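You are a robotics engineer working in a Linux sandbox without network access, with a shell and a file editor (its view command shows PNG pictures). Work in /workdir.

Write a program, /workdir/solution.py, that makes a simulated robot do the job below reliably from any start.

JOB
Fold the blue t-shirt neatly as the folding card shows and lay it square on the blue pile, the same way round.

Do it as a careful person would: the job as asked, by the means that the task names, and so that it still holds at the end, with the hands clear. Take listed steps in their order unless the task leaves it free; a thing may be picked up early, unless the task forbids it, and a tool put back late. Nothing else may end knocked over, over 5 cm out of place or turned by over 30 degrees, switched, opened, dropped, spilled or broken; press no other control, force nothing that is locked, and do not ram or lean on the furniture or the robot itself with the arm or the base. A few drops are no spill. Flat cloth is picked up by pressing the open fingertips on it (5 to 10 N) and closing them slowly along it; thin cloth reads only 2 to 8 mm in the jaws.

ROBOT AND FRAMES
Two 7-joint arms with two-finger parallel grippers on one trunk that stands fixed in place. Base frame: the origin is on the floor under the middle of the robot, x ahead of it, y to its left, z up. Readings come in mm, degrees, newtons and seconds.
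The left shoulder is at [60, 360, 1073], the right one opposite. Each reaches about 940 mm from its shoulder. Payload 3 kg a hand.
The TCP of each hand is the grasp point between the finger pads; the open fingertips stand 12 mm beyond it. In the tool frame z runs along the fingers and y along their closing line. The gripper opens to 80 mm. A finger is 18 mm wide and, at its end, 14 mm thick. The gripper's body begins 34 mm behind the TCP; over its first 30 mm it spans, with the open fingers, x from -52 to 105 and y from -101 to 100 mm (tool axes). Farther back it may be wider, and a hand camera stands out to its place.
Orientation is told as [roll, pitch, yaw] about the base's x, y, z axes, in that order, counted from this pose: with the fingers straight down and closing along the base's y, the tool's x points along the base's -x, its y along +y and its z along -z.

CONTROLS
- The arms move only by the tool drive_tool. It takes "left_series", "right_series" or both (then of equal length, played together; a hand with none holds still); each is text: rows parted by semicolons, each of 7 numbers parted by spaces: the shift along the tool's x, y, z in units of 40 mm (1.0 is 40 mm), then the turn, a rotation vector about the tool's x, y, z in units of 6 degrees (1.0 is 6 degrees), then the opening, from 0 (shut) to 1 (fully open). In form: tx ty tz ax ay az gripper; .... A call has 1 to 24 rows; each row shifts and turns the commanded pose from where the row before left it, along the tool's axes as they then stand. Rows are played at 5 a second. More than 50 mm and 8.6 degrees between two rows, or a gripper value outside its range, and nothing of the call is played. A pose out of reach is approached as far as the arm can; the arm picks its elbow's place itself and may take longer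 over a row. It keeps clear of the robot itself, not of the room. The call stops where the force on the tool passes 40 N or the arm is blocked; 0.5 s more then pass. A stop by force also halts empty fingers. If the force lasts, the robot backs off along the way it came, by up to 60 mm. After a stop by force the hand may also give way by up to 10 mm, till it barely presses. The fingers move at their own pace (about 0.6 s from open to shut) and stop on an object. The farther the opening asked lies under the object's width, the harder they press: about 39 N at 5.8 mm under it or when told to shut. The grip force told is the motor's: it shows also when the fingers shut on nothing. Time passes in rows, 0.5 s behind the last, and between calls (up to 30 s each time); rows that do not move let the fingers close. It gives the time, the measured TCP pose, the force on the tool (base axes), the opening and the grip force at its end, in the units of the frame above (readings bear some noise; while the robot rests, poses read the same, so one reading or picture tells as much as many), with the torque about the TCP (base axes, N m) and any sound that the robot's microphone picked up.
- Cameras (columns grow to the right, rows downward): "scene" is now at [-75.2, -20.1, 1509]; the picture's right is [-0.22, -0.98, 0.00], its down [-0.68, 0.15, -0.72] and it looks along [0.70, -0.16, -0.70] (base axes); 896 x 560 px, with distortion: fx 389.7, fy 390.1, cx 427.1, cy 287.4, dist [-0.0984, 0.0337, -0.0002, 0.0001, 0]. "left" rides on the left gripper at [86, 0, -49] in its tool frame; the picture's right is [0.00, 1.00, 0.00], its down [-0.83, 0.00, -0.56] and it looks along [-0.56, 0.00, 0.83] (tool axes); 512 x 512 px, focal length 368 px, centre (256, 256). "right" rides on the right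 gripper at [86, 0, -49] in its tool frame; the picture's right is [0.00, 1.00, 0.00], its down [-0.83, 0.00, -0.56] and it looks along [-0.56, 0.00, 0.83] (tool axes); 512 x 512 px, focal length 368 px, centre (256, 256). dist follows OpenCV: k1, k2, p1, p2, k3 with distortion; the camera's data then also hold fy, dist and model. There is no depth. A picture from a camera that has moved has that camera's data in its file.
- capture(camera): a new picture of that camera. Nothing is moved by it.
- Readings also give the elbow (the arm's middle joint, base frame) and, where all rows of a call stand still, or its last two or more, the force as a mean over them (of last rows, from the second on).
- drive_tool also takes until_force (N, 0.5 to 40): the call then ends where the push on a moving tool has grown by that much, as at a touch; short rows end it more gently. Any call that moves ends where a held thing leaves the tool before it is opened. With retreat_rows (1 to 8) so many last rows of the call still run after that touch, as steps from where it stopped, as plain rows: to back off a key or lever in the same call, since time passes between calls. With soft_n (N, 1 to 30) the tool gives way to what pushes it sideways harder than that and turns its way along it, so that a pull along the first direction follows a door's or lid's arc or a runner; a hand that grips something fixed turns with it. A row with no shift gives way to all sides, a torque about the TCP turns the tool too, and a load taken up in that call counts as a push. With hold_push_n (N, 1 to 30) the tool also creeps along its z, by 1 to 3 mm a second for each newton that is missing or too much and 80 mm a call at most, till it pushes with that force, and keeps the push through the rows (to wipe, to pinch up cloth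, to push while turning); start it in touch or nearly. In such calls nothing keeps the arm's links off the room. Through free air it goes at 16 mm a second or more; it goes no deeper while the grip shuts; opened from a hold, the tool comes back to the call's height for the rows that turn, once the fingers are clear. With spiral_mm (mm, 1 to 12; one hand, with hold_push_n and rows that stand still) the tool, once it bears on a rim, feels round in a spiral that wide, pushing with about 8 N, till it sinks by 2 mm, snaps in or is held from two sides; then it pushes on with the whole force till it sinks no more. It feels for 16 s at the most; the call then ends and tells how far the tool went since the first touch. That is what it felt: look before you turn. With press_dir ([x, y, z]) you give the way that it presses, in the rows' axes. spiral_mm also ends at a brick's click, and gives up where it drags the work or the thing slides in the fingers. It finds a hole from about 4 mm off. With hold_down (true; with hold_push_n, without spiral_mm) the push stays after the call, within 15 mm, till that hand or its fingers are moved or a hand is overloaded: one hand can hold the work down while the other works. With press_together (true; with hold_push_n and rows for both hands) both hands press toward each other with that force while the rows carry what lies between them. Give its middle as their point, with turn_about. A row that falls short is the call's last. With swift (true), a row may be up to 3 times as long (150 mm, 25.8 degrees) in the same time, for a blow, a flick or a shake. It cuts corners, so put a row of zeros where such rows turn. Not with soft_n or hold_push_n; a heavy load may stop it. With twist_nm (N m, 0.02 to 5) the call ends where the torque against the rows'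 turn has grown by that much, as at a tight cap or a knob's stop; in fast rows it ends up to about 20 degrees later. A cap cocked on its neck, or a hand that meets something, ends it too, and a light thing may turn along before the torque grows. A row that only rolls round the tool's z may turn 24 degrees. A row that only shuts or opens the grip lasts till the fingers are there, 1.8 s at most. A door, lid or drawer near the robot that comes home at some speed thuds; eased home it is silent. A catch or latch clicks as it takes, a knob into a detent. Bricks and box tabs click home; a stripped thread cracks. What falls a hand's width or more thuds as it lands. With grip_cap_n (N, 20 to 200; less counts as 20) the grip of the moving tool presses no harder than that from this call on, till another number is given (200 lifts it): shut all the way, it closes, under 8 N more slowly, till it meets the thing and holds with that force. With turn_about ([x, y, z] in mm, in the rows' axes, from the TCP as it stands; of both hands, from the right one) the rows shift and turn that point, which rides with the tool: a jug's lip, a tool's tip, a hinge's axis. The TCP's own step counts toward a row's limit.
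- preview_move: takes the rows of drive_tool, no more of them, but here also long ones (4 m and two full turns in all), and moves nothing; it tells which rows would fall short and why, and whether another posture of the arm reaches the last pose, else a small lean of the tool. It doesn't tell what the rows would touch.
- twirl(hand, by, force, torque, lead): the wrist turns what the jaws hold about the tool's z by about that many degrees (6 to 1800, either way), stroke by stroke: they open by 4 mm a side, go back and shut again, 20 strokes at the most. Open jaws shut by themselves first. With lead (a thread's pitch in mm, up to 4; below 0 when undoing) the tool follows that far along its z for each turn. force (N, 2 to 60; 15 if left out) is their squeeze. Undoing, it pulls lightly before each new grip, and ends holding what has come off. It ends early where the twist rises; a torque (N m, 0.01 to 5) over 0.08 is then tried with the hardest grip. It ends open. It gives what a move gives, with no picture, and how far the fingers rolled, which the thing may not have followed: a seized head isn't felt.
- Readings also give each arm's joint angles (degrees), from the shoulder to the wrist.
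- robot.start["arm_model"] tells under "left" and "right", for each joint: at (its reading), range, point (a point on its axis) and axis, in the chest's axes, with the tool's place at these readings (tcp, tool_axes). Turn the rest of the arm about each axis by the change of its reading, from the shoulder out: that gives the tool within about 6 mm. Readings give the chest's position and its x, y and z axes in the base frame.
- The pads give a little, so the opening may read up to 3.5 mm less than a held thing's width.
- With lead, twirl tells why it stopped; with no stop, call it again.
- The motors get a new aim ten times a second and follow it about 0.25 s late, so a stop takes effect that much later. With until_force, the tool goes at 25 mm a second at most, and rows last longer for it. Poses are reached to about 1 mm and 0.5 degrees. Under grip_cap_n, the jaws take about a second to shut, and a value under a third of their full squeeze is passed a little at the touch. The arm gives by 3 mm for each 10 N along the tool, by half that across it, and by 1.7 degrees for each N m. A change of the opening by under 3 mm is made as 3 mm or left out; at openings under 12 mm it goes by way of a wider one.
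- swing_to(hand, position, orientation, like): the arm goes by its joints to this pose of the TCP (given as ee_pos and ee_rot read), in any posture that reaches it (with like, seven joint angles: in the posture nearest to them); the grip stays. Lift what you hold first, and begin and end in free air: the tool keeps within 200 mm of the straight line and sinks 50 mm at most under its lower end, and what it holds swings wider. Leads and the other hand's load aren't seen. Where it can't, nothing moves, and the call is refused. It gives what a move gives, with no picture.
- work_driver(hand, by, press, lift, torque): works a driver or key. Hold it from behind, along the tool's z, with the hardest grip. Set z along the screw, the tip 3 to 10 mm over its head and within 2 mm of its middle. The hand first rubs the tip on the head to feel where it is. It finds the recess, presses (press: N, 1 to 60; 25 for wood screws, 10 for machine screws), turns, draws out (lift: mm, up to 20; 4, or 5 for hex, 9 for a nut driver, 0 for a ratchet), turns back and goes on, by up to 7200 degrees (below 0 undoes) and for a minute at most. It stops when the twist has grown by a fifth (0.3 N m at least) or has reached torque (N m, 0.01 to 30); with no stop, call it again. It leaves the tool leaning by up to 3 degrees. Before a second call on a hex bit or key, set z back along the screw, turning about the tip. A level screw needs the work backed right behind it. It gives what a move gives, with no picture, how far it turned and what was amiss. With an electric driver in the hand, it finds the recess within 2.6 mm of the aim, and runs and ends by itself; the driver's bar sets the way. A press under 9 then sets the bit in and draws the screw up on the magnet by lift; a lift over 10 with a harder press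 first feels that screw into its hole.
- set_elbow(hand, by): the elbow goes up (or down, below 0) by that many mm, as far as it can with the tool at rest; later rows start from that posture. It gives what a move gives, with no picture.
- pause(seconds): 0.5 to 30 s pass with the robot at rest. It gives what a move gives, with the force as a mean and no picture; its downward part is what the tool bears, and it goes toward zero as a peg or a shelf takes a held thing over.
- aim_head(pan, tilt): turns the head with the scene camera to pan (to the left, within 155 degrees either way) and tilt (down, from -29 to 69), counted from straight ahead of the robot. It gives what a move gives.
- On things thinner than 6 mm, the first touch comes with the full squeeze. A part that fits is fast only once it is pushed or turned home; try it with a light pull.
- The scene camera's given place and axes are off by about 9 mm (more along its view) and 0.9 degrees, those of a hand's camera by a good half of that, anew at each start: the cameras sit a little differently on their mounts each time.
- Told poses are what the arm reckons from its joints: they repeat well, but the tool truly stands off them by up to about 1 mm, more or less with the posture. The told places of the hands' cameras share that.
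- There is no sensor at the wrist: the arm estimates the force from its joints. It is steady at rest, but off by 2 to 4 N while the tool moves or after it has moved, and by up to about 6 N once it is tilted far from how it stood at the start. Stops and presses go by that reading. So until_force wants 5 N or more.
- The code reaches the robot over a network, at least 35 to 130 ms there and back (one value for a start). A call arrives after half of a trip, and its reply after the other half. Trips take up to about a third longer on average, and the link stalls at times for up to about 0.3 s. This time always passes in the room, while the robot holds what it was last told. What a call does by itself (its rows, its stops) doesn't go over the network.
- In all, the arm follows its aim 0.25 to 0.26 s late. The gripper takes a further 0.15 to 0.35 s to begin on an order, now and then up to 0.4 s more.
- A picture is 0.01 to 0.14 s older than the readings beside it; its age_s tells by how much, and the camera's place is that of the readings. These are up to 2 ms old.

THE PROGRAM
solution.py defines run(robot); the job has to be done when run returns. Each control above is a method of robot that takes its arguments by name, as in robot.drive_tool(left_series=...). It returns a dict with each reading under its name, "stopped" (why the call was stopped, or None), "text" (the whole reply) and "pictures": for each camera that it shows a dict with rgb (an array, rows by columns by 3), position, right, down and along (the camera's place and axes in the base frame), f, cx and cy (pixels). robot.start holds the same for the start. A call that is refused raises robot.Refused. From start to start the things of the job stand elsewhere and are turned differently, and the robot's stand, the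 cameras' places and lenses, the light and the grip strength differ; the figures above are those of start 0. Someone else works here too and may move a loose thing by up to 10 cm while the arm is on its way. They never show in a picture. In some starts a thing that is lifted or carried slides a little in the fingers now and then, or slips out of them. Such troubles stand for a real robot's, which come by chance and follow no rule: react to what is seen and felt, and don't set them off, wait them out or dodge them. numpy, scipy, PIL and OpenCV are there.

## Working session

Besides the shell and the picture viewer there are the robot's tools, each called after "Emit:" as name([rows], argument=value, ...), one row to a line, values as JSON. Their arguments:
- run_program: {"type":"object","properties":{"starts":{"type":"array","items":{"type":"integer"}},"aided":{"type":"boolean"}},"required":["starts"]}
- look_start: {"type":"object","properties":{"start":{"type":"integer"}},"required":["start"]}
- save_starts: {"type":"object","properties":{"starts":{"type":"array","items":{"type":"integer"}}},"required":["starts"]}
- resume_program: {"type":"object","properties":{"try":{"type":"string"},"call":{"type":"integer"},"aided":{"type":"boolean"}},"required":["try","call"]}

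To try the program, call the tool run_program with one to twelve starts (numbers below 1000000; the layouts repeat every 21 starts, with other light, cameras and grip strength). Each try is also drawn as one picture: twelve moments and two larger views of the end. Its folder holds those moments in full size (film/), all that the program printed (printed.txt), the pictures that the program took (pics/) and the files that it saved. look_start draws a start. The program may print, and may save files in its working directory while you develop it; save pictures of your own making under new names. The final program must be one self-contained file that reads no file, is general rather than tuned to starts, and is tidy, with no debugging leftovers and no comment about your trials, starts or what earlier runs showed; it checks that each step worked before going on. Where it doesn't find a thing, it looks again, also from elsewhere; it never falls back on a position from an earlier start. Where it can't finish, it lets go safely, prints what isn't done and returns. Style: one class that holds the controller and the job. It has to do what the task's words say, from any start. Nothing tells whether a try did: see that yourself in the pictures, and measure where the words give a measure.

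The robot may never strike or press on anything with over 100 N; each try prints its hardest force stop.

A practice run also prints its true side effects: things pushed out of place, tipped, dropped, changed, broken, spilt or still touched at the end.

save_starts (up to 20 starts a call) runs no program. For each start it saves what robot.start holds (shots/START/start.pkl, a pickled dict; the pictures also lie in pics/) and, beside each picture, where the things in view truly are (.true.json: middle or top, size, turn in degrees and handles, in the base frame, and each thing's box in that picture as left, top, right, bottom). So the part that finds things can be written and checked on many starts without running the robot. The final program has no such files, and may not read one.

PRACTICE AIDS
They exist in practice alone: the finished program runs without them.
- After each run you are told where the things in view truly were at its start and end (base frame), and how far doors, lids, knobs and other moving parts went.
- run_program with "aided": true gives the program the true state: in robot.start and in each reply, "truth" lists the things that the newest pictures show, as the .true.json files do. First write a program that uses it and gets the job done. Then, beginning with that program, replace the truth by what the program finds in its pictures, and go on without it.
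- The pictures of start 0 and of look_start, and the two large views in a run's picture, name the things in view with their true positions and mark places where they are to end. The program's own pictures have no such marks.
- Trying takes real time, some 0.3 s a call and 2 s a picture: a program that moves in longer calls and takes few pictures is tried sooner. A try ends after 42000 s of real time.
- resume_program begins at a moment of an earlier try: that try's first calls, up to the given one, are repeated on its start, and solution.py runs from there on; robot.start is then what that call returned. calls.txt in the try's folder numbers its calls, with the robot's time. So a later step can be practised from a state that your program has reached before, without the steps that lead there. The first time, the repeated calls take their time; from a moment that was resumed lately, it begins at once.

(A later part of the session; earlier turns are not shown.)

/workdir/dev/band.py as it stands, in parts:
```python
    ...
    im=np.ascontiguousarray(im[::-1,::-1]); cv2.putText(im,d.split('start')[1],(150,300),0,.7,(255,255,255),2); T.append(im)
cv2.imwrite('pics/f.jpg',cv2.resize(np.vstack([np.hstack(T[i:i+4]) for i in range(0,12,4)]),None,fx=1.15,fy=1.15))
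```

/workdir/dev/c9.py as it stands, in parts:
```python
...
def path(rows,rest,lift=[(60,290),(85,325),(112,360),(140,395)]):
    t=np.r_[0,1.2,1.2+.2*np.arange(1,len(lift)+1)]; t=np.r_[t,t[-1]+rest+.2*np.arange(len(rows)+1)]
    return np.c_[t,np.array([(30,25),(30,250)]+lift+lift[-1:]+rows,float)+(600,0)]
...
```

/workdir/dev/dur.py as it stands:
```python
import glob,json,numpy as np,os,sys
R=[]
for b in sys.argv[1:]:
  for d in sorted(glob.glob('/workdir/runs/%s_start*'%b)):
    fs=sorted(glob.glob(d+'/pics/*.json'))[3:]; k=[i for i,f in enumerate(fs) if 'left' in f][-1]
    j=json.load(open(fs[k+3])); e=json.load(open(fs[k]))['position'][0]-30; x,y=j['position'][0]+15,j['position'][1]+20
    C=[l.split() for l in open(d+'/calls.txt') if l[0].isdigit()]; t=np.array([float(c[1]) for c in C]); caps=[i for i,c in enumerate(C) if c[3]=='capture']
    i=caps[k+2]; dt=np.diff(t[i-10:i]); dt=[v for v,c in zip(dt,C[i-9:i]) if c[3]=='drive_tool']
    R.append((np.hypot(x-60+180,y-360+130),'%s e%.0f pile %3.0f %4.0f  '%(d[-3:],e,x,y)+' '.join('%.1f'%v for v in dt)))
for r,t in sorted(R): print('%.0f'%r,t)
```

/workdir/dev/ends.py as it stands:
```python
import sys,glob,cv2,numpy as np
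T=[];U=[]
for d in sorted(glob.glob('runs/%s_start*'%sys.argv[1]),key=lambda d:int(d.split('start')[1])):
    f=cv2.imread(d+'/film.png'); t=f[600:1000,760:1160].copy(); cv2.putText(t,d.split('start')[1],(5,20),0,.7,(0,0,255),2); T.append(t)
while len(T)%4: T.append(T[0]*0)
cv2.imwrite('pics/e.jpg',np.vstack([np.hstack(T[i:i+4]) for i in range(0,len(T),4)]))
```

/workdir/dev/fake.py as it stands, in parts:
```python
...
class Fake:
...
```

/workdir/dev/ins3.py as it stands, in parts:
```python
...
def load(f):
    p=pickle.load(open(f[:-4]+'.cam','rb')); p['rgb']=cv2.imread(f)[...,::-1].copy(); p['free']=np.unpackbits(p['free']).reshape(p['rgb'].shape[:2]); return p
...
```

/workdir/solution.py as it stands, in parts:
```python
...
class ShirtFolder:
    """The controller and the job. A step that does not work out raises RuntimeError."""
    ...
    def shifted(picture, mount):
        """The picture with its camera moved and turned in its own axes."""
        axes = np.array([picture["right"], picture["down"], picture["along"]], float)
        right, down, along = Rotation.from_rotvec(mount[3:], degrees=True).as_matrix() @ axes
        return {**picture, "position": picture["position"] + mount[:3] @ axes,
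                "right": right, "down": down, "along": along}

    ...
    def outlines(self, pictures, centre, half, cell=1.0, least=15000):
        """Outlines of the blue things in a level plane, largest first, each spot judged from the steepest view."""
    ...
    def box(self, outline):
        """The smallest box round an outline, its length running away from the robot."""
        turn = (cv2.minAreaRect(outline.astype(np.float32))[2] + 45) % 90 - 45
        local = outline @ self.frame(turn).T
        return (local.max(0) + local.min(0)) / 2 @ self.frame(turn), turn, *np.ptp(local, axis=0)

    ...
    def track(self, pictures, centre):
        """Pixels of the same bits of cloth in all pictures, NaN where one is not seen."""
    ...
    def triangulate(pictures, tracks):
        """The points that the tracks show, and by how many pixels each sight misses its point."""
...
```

```bash
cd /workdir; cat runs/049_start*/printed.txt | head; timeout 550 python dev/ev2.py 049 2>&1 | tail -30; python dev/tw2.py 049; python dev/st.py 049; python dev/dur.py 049
```

```text
360 pile 360x288 | laid 354x268 turn -0.8 med 41 p99 50 near -168/-172 far 182 L 129/134 R 131/137 | end 359x276 turn  0.0 med 34 p99 67 near -178/-180 far 180 L 135/138 R 134/138
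361 pile 355x285 | laid 355x275 turn  0.8 med 35 p99 47 near -176/-180 far 177 L 129/138 R 136/138 | end 358x283 turn  7.3 med 28 p99 38 near -177/-179 far 179 L 140/142 R 134/142
362 pile 354x283 | laid 352x275 turn  1.1 med 28 p99 40 near -181/-184 far 171 L 128/133 R 136/141 | end 360x279 turn  0.7 med 24 p99 34 near -177/-180 far 180 L 132/139 R 135/139
363 pile 354x284 | laid 352x286 turn  1.7 med 33 p99 42 near -176/-181 far 176 L 132/141 R 132/144 | end 356x290 turn -0.8 med 27 p99 36 near -174/-178 far 178 L 137/145 R 130/144
364 pile 356x285 | laid 360x287 turn -1.4 med 31 p99 43 near -177/-179 far 180 L 131/137 R 137/151 | end 366x294 turn -1.2 med 25 p99 36 near -181/-183 far 183 L 137/147 R 138/147
365 pile 360x289 | laid 357x283 turn -1.6 med 36 p99 51 near -173/-176 far 181 L 131/141 R 136/142 | end 365x287 turn  0.0 med 32 p99 44 near -180/-182 far 182 L 132/144 R 140/144
366 pile 357x286 | laid 353x284 turn -0.2 med 33 p99 47 near -174/-176 far 177 L 133/139 R 138/144 | end 357x289 turn  1.2 med 29 p99 38 near -177/-178 far 178 L 139/144 R 139/144
367 pile 355x285 | laid 354x278 turn  0.3 med 33 p99 45 near -173/-175 far 179 L 129/134 R 136/145 | end 361x285 turn  0.0 med 26 p99 36 near -178/-180 far 180 L 134/142 R 132/142
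368 pile 355x285 | laid 362x290 turn  0.8 med 30 p99 42 near -176/-179 far 183 L 137/146 R 139/144 | end 368x295 turn 19.0 med 25 p99 31 near -183/-184 far 184 L 141/148 R 141/148
369 pile 358x287 | laid 362x287 turn  1.5 med 29 p99 49 near -182/-188 far 178 L 141/153 R 129/135 | end 367x290 turn  7.1 med 25 p99 38 near -182/-183 far 183 L 139/145 R 139/145
049_start360  at z785: 371 x 285 
049_start361  at z785: 370 x 293 
049_start362  at z785: 372 x 287 
049_start363  at z785: 367 x 299 
049_start364  at z785: 376 x 302 
049_start365  at z785: 376 x 296 
049_start366  at z785: 369 x 300 
049_start367  at z785: 373 x 294 
049_start368  at z785: 379 x 305 
049_start369  at z785: 375 x 296 
296.0 5.9
360 strip 256 254 253 |254| 257 254  packet 257 249 256 260  final 276 271 262 255  jut L  2 R  6  off line L  4 R  2  boxed  4  strip near [35 29 22 19 30 39] far [291 283 275 273 287 293]
361 strip 266 267 266 |262| 263 272  packet 277 283 279 274  final 281 283 267 261  jut L  5 R  6  off line L  6 R  3  boxed  7  strip near [24 20 15 16 15 21] far [290 287 281 278 278 293]
362 strip 259 257 250 |245| 248 254  packet 282 276 266 258  final 277 278 261 255  jut L  8 R  4  off line L  3 R  3  boxed  7  strip near [33 29 27 26 32 45] far [292 286 277 271 280 299]
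363 strip 253 248 247 |243| 248 256  packet 275 274 266 254  final 286 280 260 254  jut L  9 R 11  off line L  4 R  3  boxed 14  strip near [35 27 20 17 24 41] far [288 275 267 260 272 297]
364 strip 262 264 263 |264| 264 260  packet 279 283 273 268  final 292 288 270 265  jut L  9 R 10  off line L  4 R  3  boxed 10  strip near [25 23 23 23 32 42] far [287 287 286 287 296 302]
365 strip 263 261 259 |256| 256 268  packet 287 297 276 263  final 287 282 267 256  jut L  8 R  8  off line L  4 R  2  boxed 11  strip near [32 29 28 31 35 40] far [295 290 287 287 291 308]
366 strip 262 260 259 |255| 259 255  packet 271 272 263 256  final 288 287 274 256  jut L  7 R  5  off line L  2 R  2  boxed  5  strip near [27 25 23 25 27 39] far [289 285 282 280 286 294]
367 strip 257 253 250 |248| 254 254  packet 279 276 265 252  final 284 278 260 255  jut L 10 R  8  off line L  4 R  2  boxed 10  strip near [36 32 29 30 35 50] far [293 285 279 278 289 304]
368 strip 265 265 263 |259| 265 265  packet 300 288 278 267  final 295 295 276 263  jut L  6 R  6  off line L  4 R  2  boxed  6  strip near [26 22 20 22 23 30] far [291 287 283 281 288 295]
369 strip 268 267 267 |264| 260 262  packet 308 305 280 271  final 289 283 276 268  jut L  5 R  6  off line L  2 R  1  boxed  6  strip near [29 26 21 21 30 39] far [297 293 288 285 290 301]
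mean [261. 260. 258. 255. 257. 260. 282. 280. 270. 262. 286. 283. 267. 259.
   7.   7.   4.   2.   8.]
std  [ 5.  6.  7.  7.  6.  6. 14. 14.  8.  7.  6.  6.  6.  5.  2.  2.  1.  1.
  3.]
871 369 e510 pile 613 -240  4.0 1.0 3.4 3.8 4.2 1.3 2.3 2.6 1.4
873 367 e511 pile 613 -244  3.8 1.0 2.6 4.4 4.1 1.6 2.4 2.0 2.0
875 364 e509 pile 613 -248  3.7 1.0 3.3 4.3 4.1 2.2 2.3 1.8 1.3
878 366 e510 pile 623 -237  3.3 1.5 2.8 3.6 3.5 1.5 1.8 2.8 1.9
885 368 e511 pile 622 -251  1.7 1.0 2.8 4.4 4.2 2.3 1.8 2.6 2.0
894 362 e511 pile 628 -260  3.7 0.9 2.6 3.6 3.5 1.5 1.7 2.7 2.0
917 363 e560 pile 665 -243  3.0 1.0 3.3 3.7 3.4 1.2 1.6 2.6 2.0
920 365 e561 pile 669 -244  3.5 0.9 2.6 4.4 4.2 1.4 2.3 2.6 1.1
920 360 e561 pile 669 -243  3.5 0.9 2.7 3.6 3.4 1.3 2.3 2.6 2.0
925 361 e559 pile 672 -248  4.0 1.0 2.6 4.4 3.8 2.2 1.6 2.6 2.0
```

```bash
cd /workdir; python dev/ends.py 049; sed -i 's/^cv2.imwrite/while len(T)%12: T.append(T[0]*0)\ncv2.imwrite/' dev/band.py; python dev/band.py 049; for s in 368 369; do echo == $s; awk 'NR>68 && NR<140{printf "%s:%s:%s ", $1,$2,substr($4,1,3)}' runs/049_start$s/calls.txt | fold -w 220; echo; done
```

```text
== 368
69:110.6:dri 70:112.2:dri 71:115.0:swi 72:116.6:dri 73:116.7:cap 74:118.1:dri 75:118.2:cap 76:119.8:dri 77:122.0:dri 78:123.1:dri 79:124.2:dri 80:129.2:dri 81:130.2:dri 82:131.8:dri 83:131.8:cap 84:133.0:dri 85:133.1:cap
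 86:135.2:dri 87:136.4:swi 88:138.1:swi 89:138.2:cap 90:138.3:cap 91:140.9:dri 92:142.3:dri 93:143.3:dri 94:145.8:dri 95:146.8:dri 96:148.6:dri 97:149.8:dri 98:150.8:dri 99:153.4:dri 100:155.1:dri 101:156.1:dri 102:158.9
:dri 103:163.3:dri 104:167.5:dri 105:169.8:dri 106:171.6:dri 107:174.2:dri 108:176.2:dri 109:176.2:cap 110:177.4:dri 111:177.5:cap 112:179.1:dri 113:182.9:dri 114:183.7:dri 115:187.5:dri 116:188.3:dri 117:191.9:dri 118:1
92.7:dri 119:196.5:dri 120:197.3:dri 121:199.5:dri 122:201.3:dri 123:202.3:dri 124:205.6:dri 125:207.2:dri 126:208.6:dri 127:208.7:cap 128:209.9:dri 129:210.0:cap 130:212.1:dri 131:213.1:dri 132:215.5:dri 133:217.1:dri 1
34:218.7:dri 135:218.8:cap 136:219.9:dri 137:220.0:cap 138:221.6:dri 139:225.7:dri 
== 369
69:120.1:swi 70:121.7:dri 71:121.8:cap 72:122.9:dri 73:123.0:cap 74:124.9:dri 75:127.5:dri 76:128.5:dri 77:129.5:dri 78:131.1:dri 79:132.0:dri 80:133.6:dri 81:133.6:cap 82:134.7:dri 83:134.7:cap 84:136.3:dri 85:138.5:dri
 86:139.5:dri 87:140.6:dri 88:146.0:dri 89:147.0:dri 90:148.4:dri 91:148.4:cap 92:149.6:dri 93:149.7:cap 94:151.7:dri 95:153.3:swi 96:153.4:cap 97:153.5:cap 98:155.9:dri 99:157.3:dri 100:158.3:dri 101:160.6:dri 102:162.0
:dri 103:163.0:dri 104:165.0:dri 105:166.2:dri 106:167.2:dri 107:171.2:dri 108:172.2:dri 109:175.6:dri 110:179.4:dri 111:183.6:dri 112:184.9:dri 113:187.2:dri 114:189.8:dri 115:191.2:dri 116:191.3:cap 117:192.4:dri 118:1
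92.5:cap 119:194.1:dri 120:198.0:dri 121:198.8:dri 122:202.6:dri 123:203.4:dri 124:207.0:dri 125:207.7:dri 126:211.3:dri 127:212.1:dri 128:214.2:dri 129:216.8:dri 130:217.8:dri 131:222.8:dri 132:224.3:dri 133:225.7:dri 1
34:225.8:cap 135:226.8:dri 136:226.9:cap 137:228.4:dri 138:232.3:dri 139:233.1:dri 
```

View /workdir/pics/c.jpg

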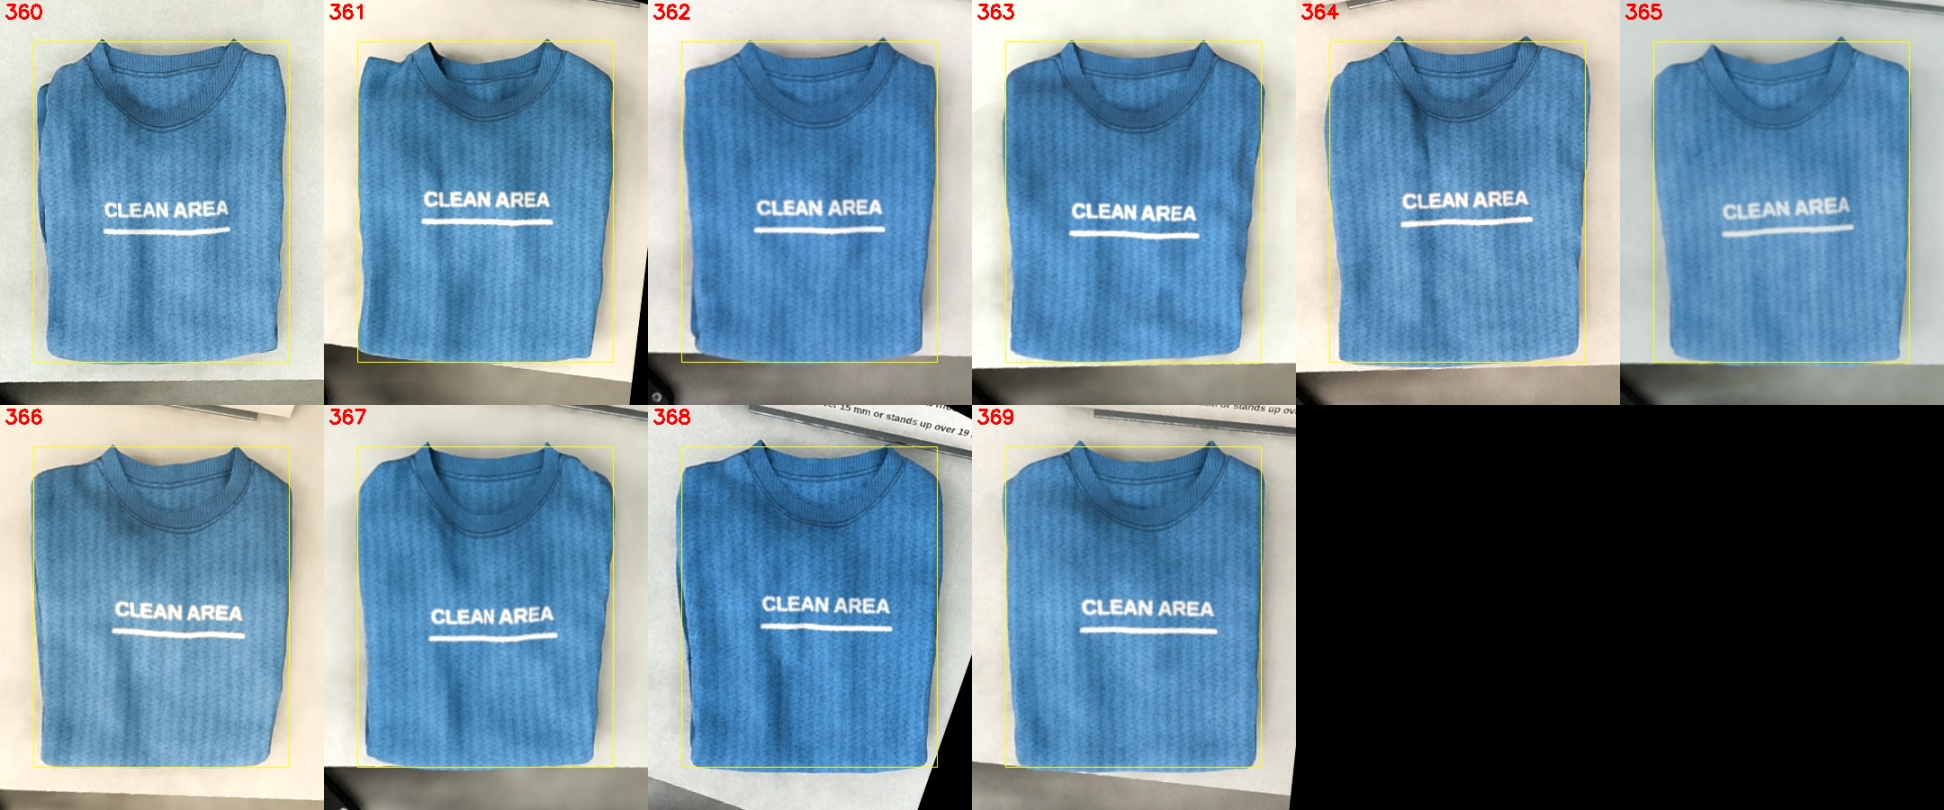

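View /workdir/pics/d.jpg

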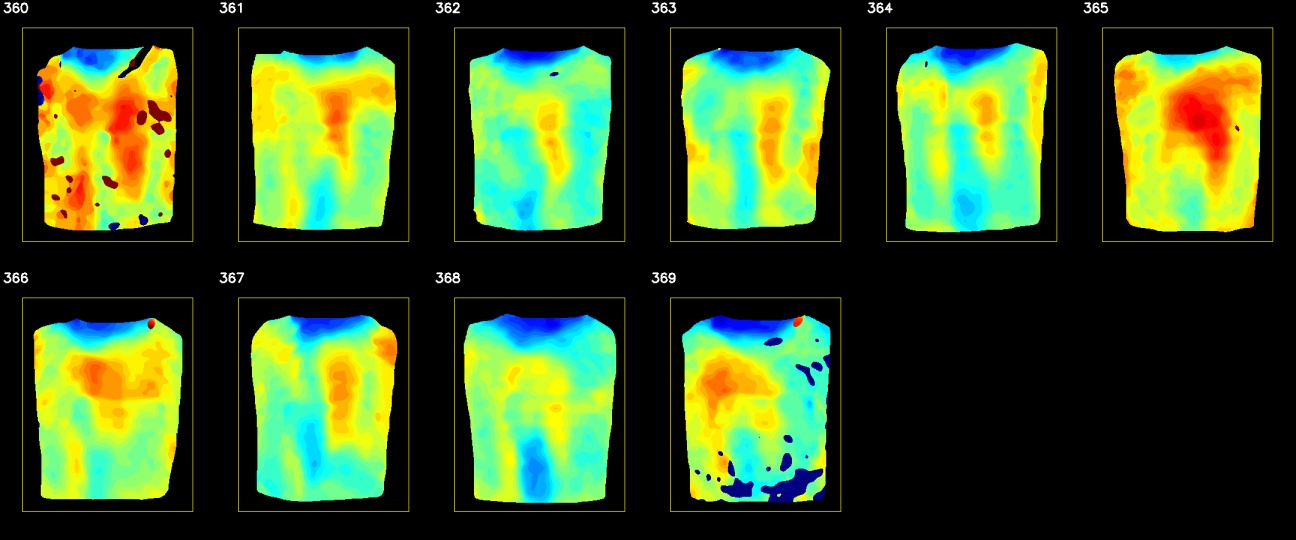

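View /workdir/pics/e.jpg

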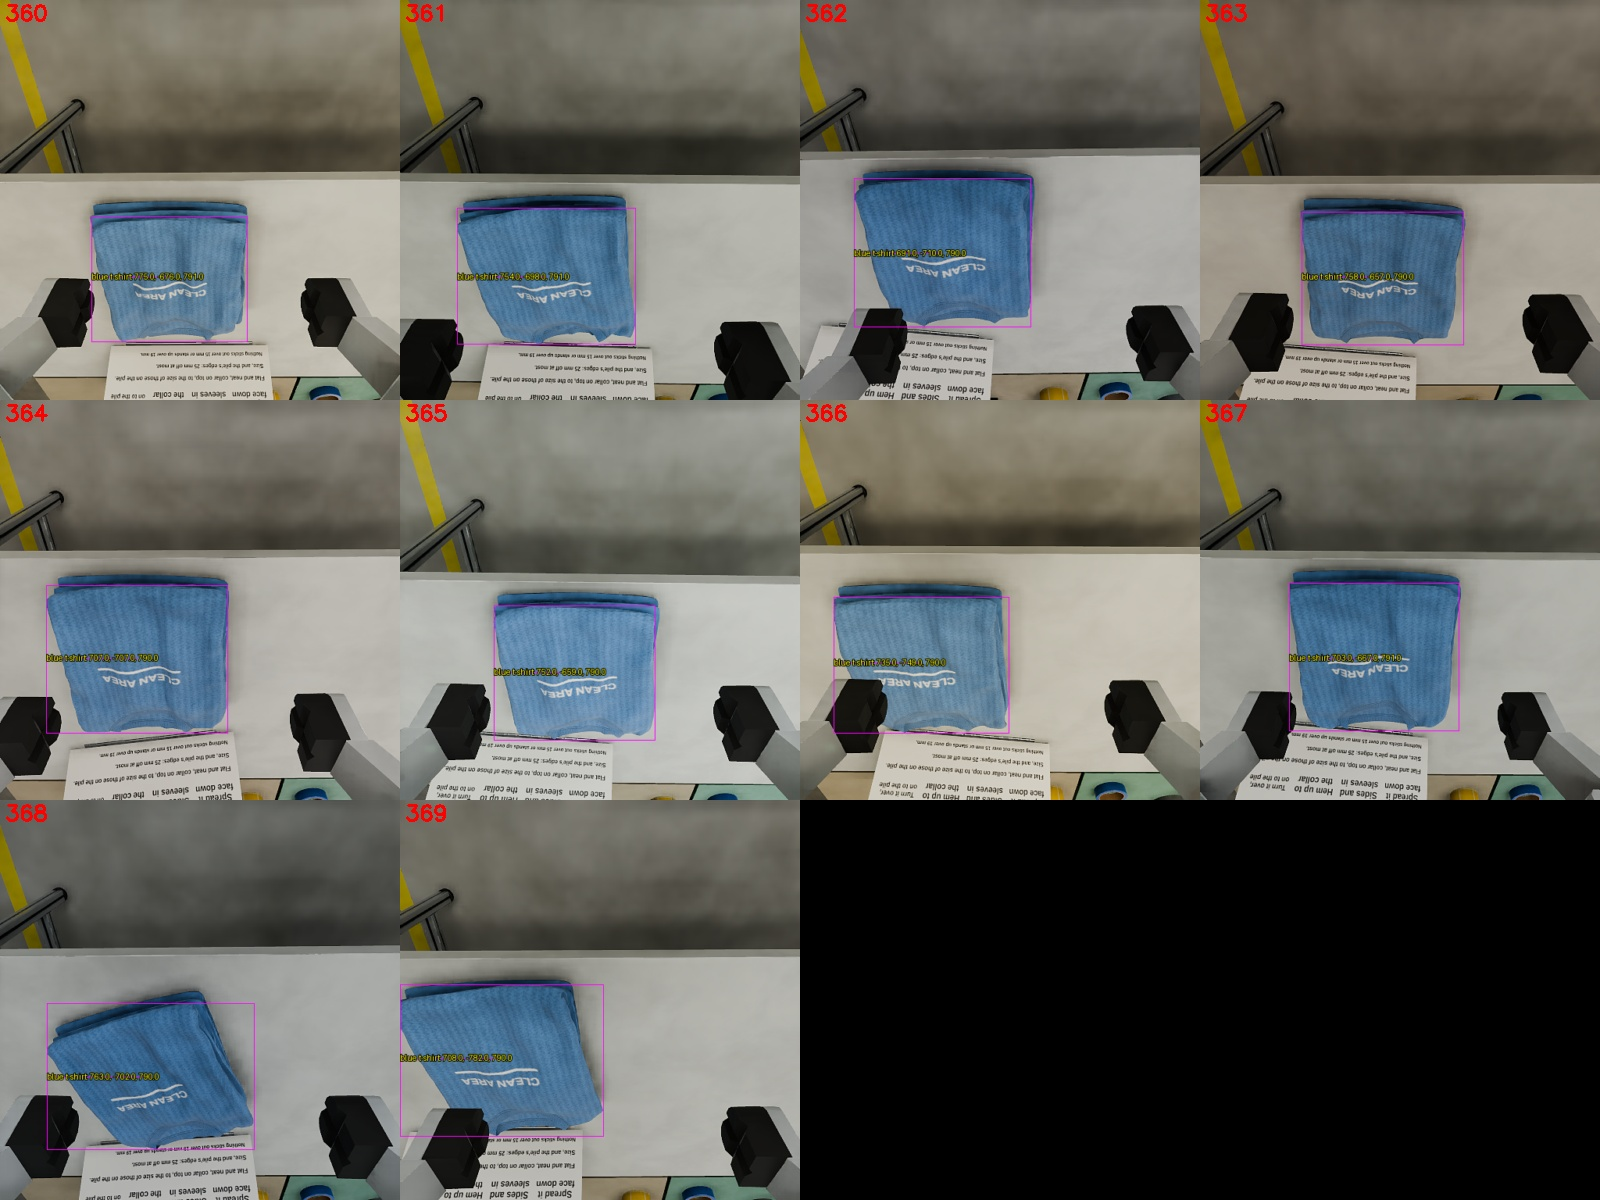

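View /workdir/pics/f.jpg

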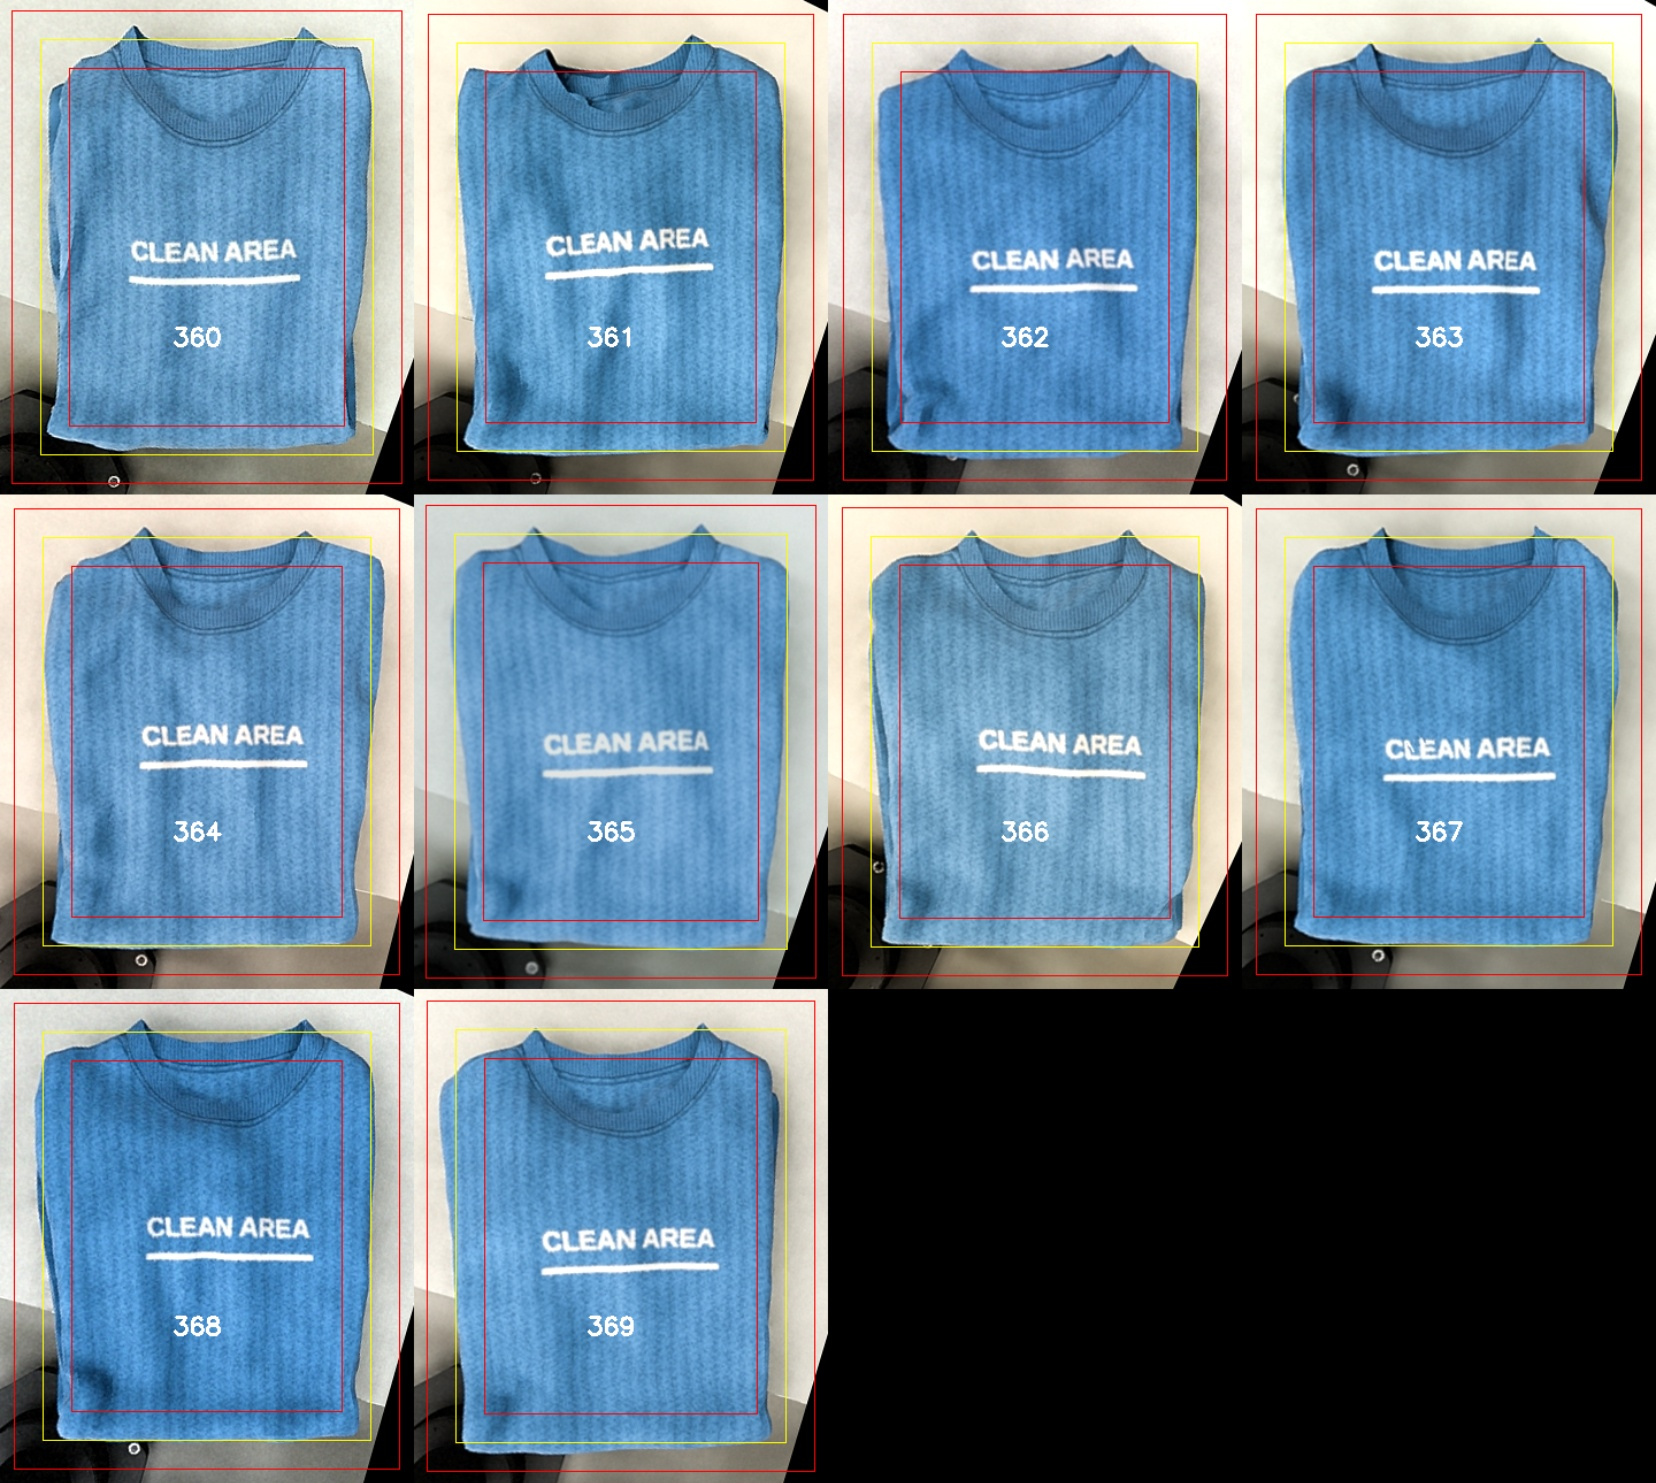

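```bash
cd /workdir; timeout 100 python - <<'E'
import sys; sys.path.insert(0,'/workdir/dev')
import numpy as np, json, cv2, glob, pickle
import fake, final as S
fake.S=S
def pic(f):
    j=json.load(open(f[:-4]+'.json')); j={k:(np.array(v) if isinstance(v,list) else v) for k,v in j.items()}
    j['rgb']=cv2.imread(f)[...,::-1].copy(); j['free']=np.ones(j['rgb'].shape[:2],np.uint8); return j
s=S.ShirtFolder(fake.Fake()); s.table=740.
def view(fs,m,i):
    P=[s.shifted(pic(f),m) for f in (fs[i+1],fs[i])]; c=np.array([*(P[0]['position']+(15,20,0))[:2],780.])
    z=s.triangulate(P,s.track(P,c))[0][:,2]; c[2]=np.median(z)
    return s.box(s.outlines(P[:1],c,(270,220),least=50000)[0]),z
for n in (360,365,368,369):
    d='runs/049_start%d'%n; fs=sorted(glob.glob(d+'/pics/*.png'))[3:]; m=pickle.load(open(d+'/mount.pkl','rb'))['right']
    k=[i for i,f in enumerate(fs) if 'left' in f][-2]
    home,_=view(fs,m,k+2); end,z=view(fs,m,len(fs)-2)
    print(n,'home',home[0].round(),round(home[1],1),'end',end[0].round(),round(end[1],1),'| points',len(z),'over median: p95 %.0f p99 %.0f max %.0f'%tuple(np.percentile(z,(95,99,100))-np.median(z)))
E
cmp solution.py runs/049_start369/solution.py && cmp solution.py runs/048_start348/solution.py && echo "solution.py = the version tried"; grep -n "open(\|truth\|pickle\|imwrite" solution.py
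```

```text
360 home [ 778. -672.] 0.0 end [ 785. -674.] 0.0 | points 792 over median: p95 6 p99 7 max 9
365 home [ 760. -657.] 0.9 end [ 765. -655.] 0.0 | points 546 over median: p95 11 p99 12 max 13
368 home [ 750. -706.] 3.6 end [ 777. -699.] 19.0 | points 676 over median: p95 5 p99 6 max 7
369 home [ 718. -788.] 3.6 end [ 724. -783.] 7.1 | points 725 over median: p95 10 p99 12 max 13
solution.py = the version tried
```

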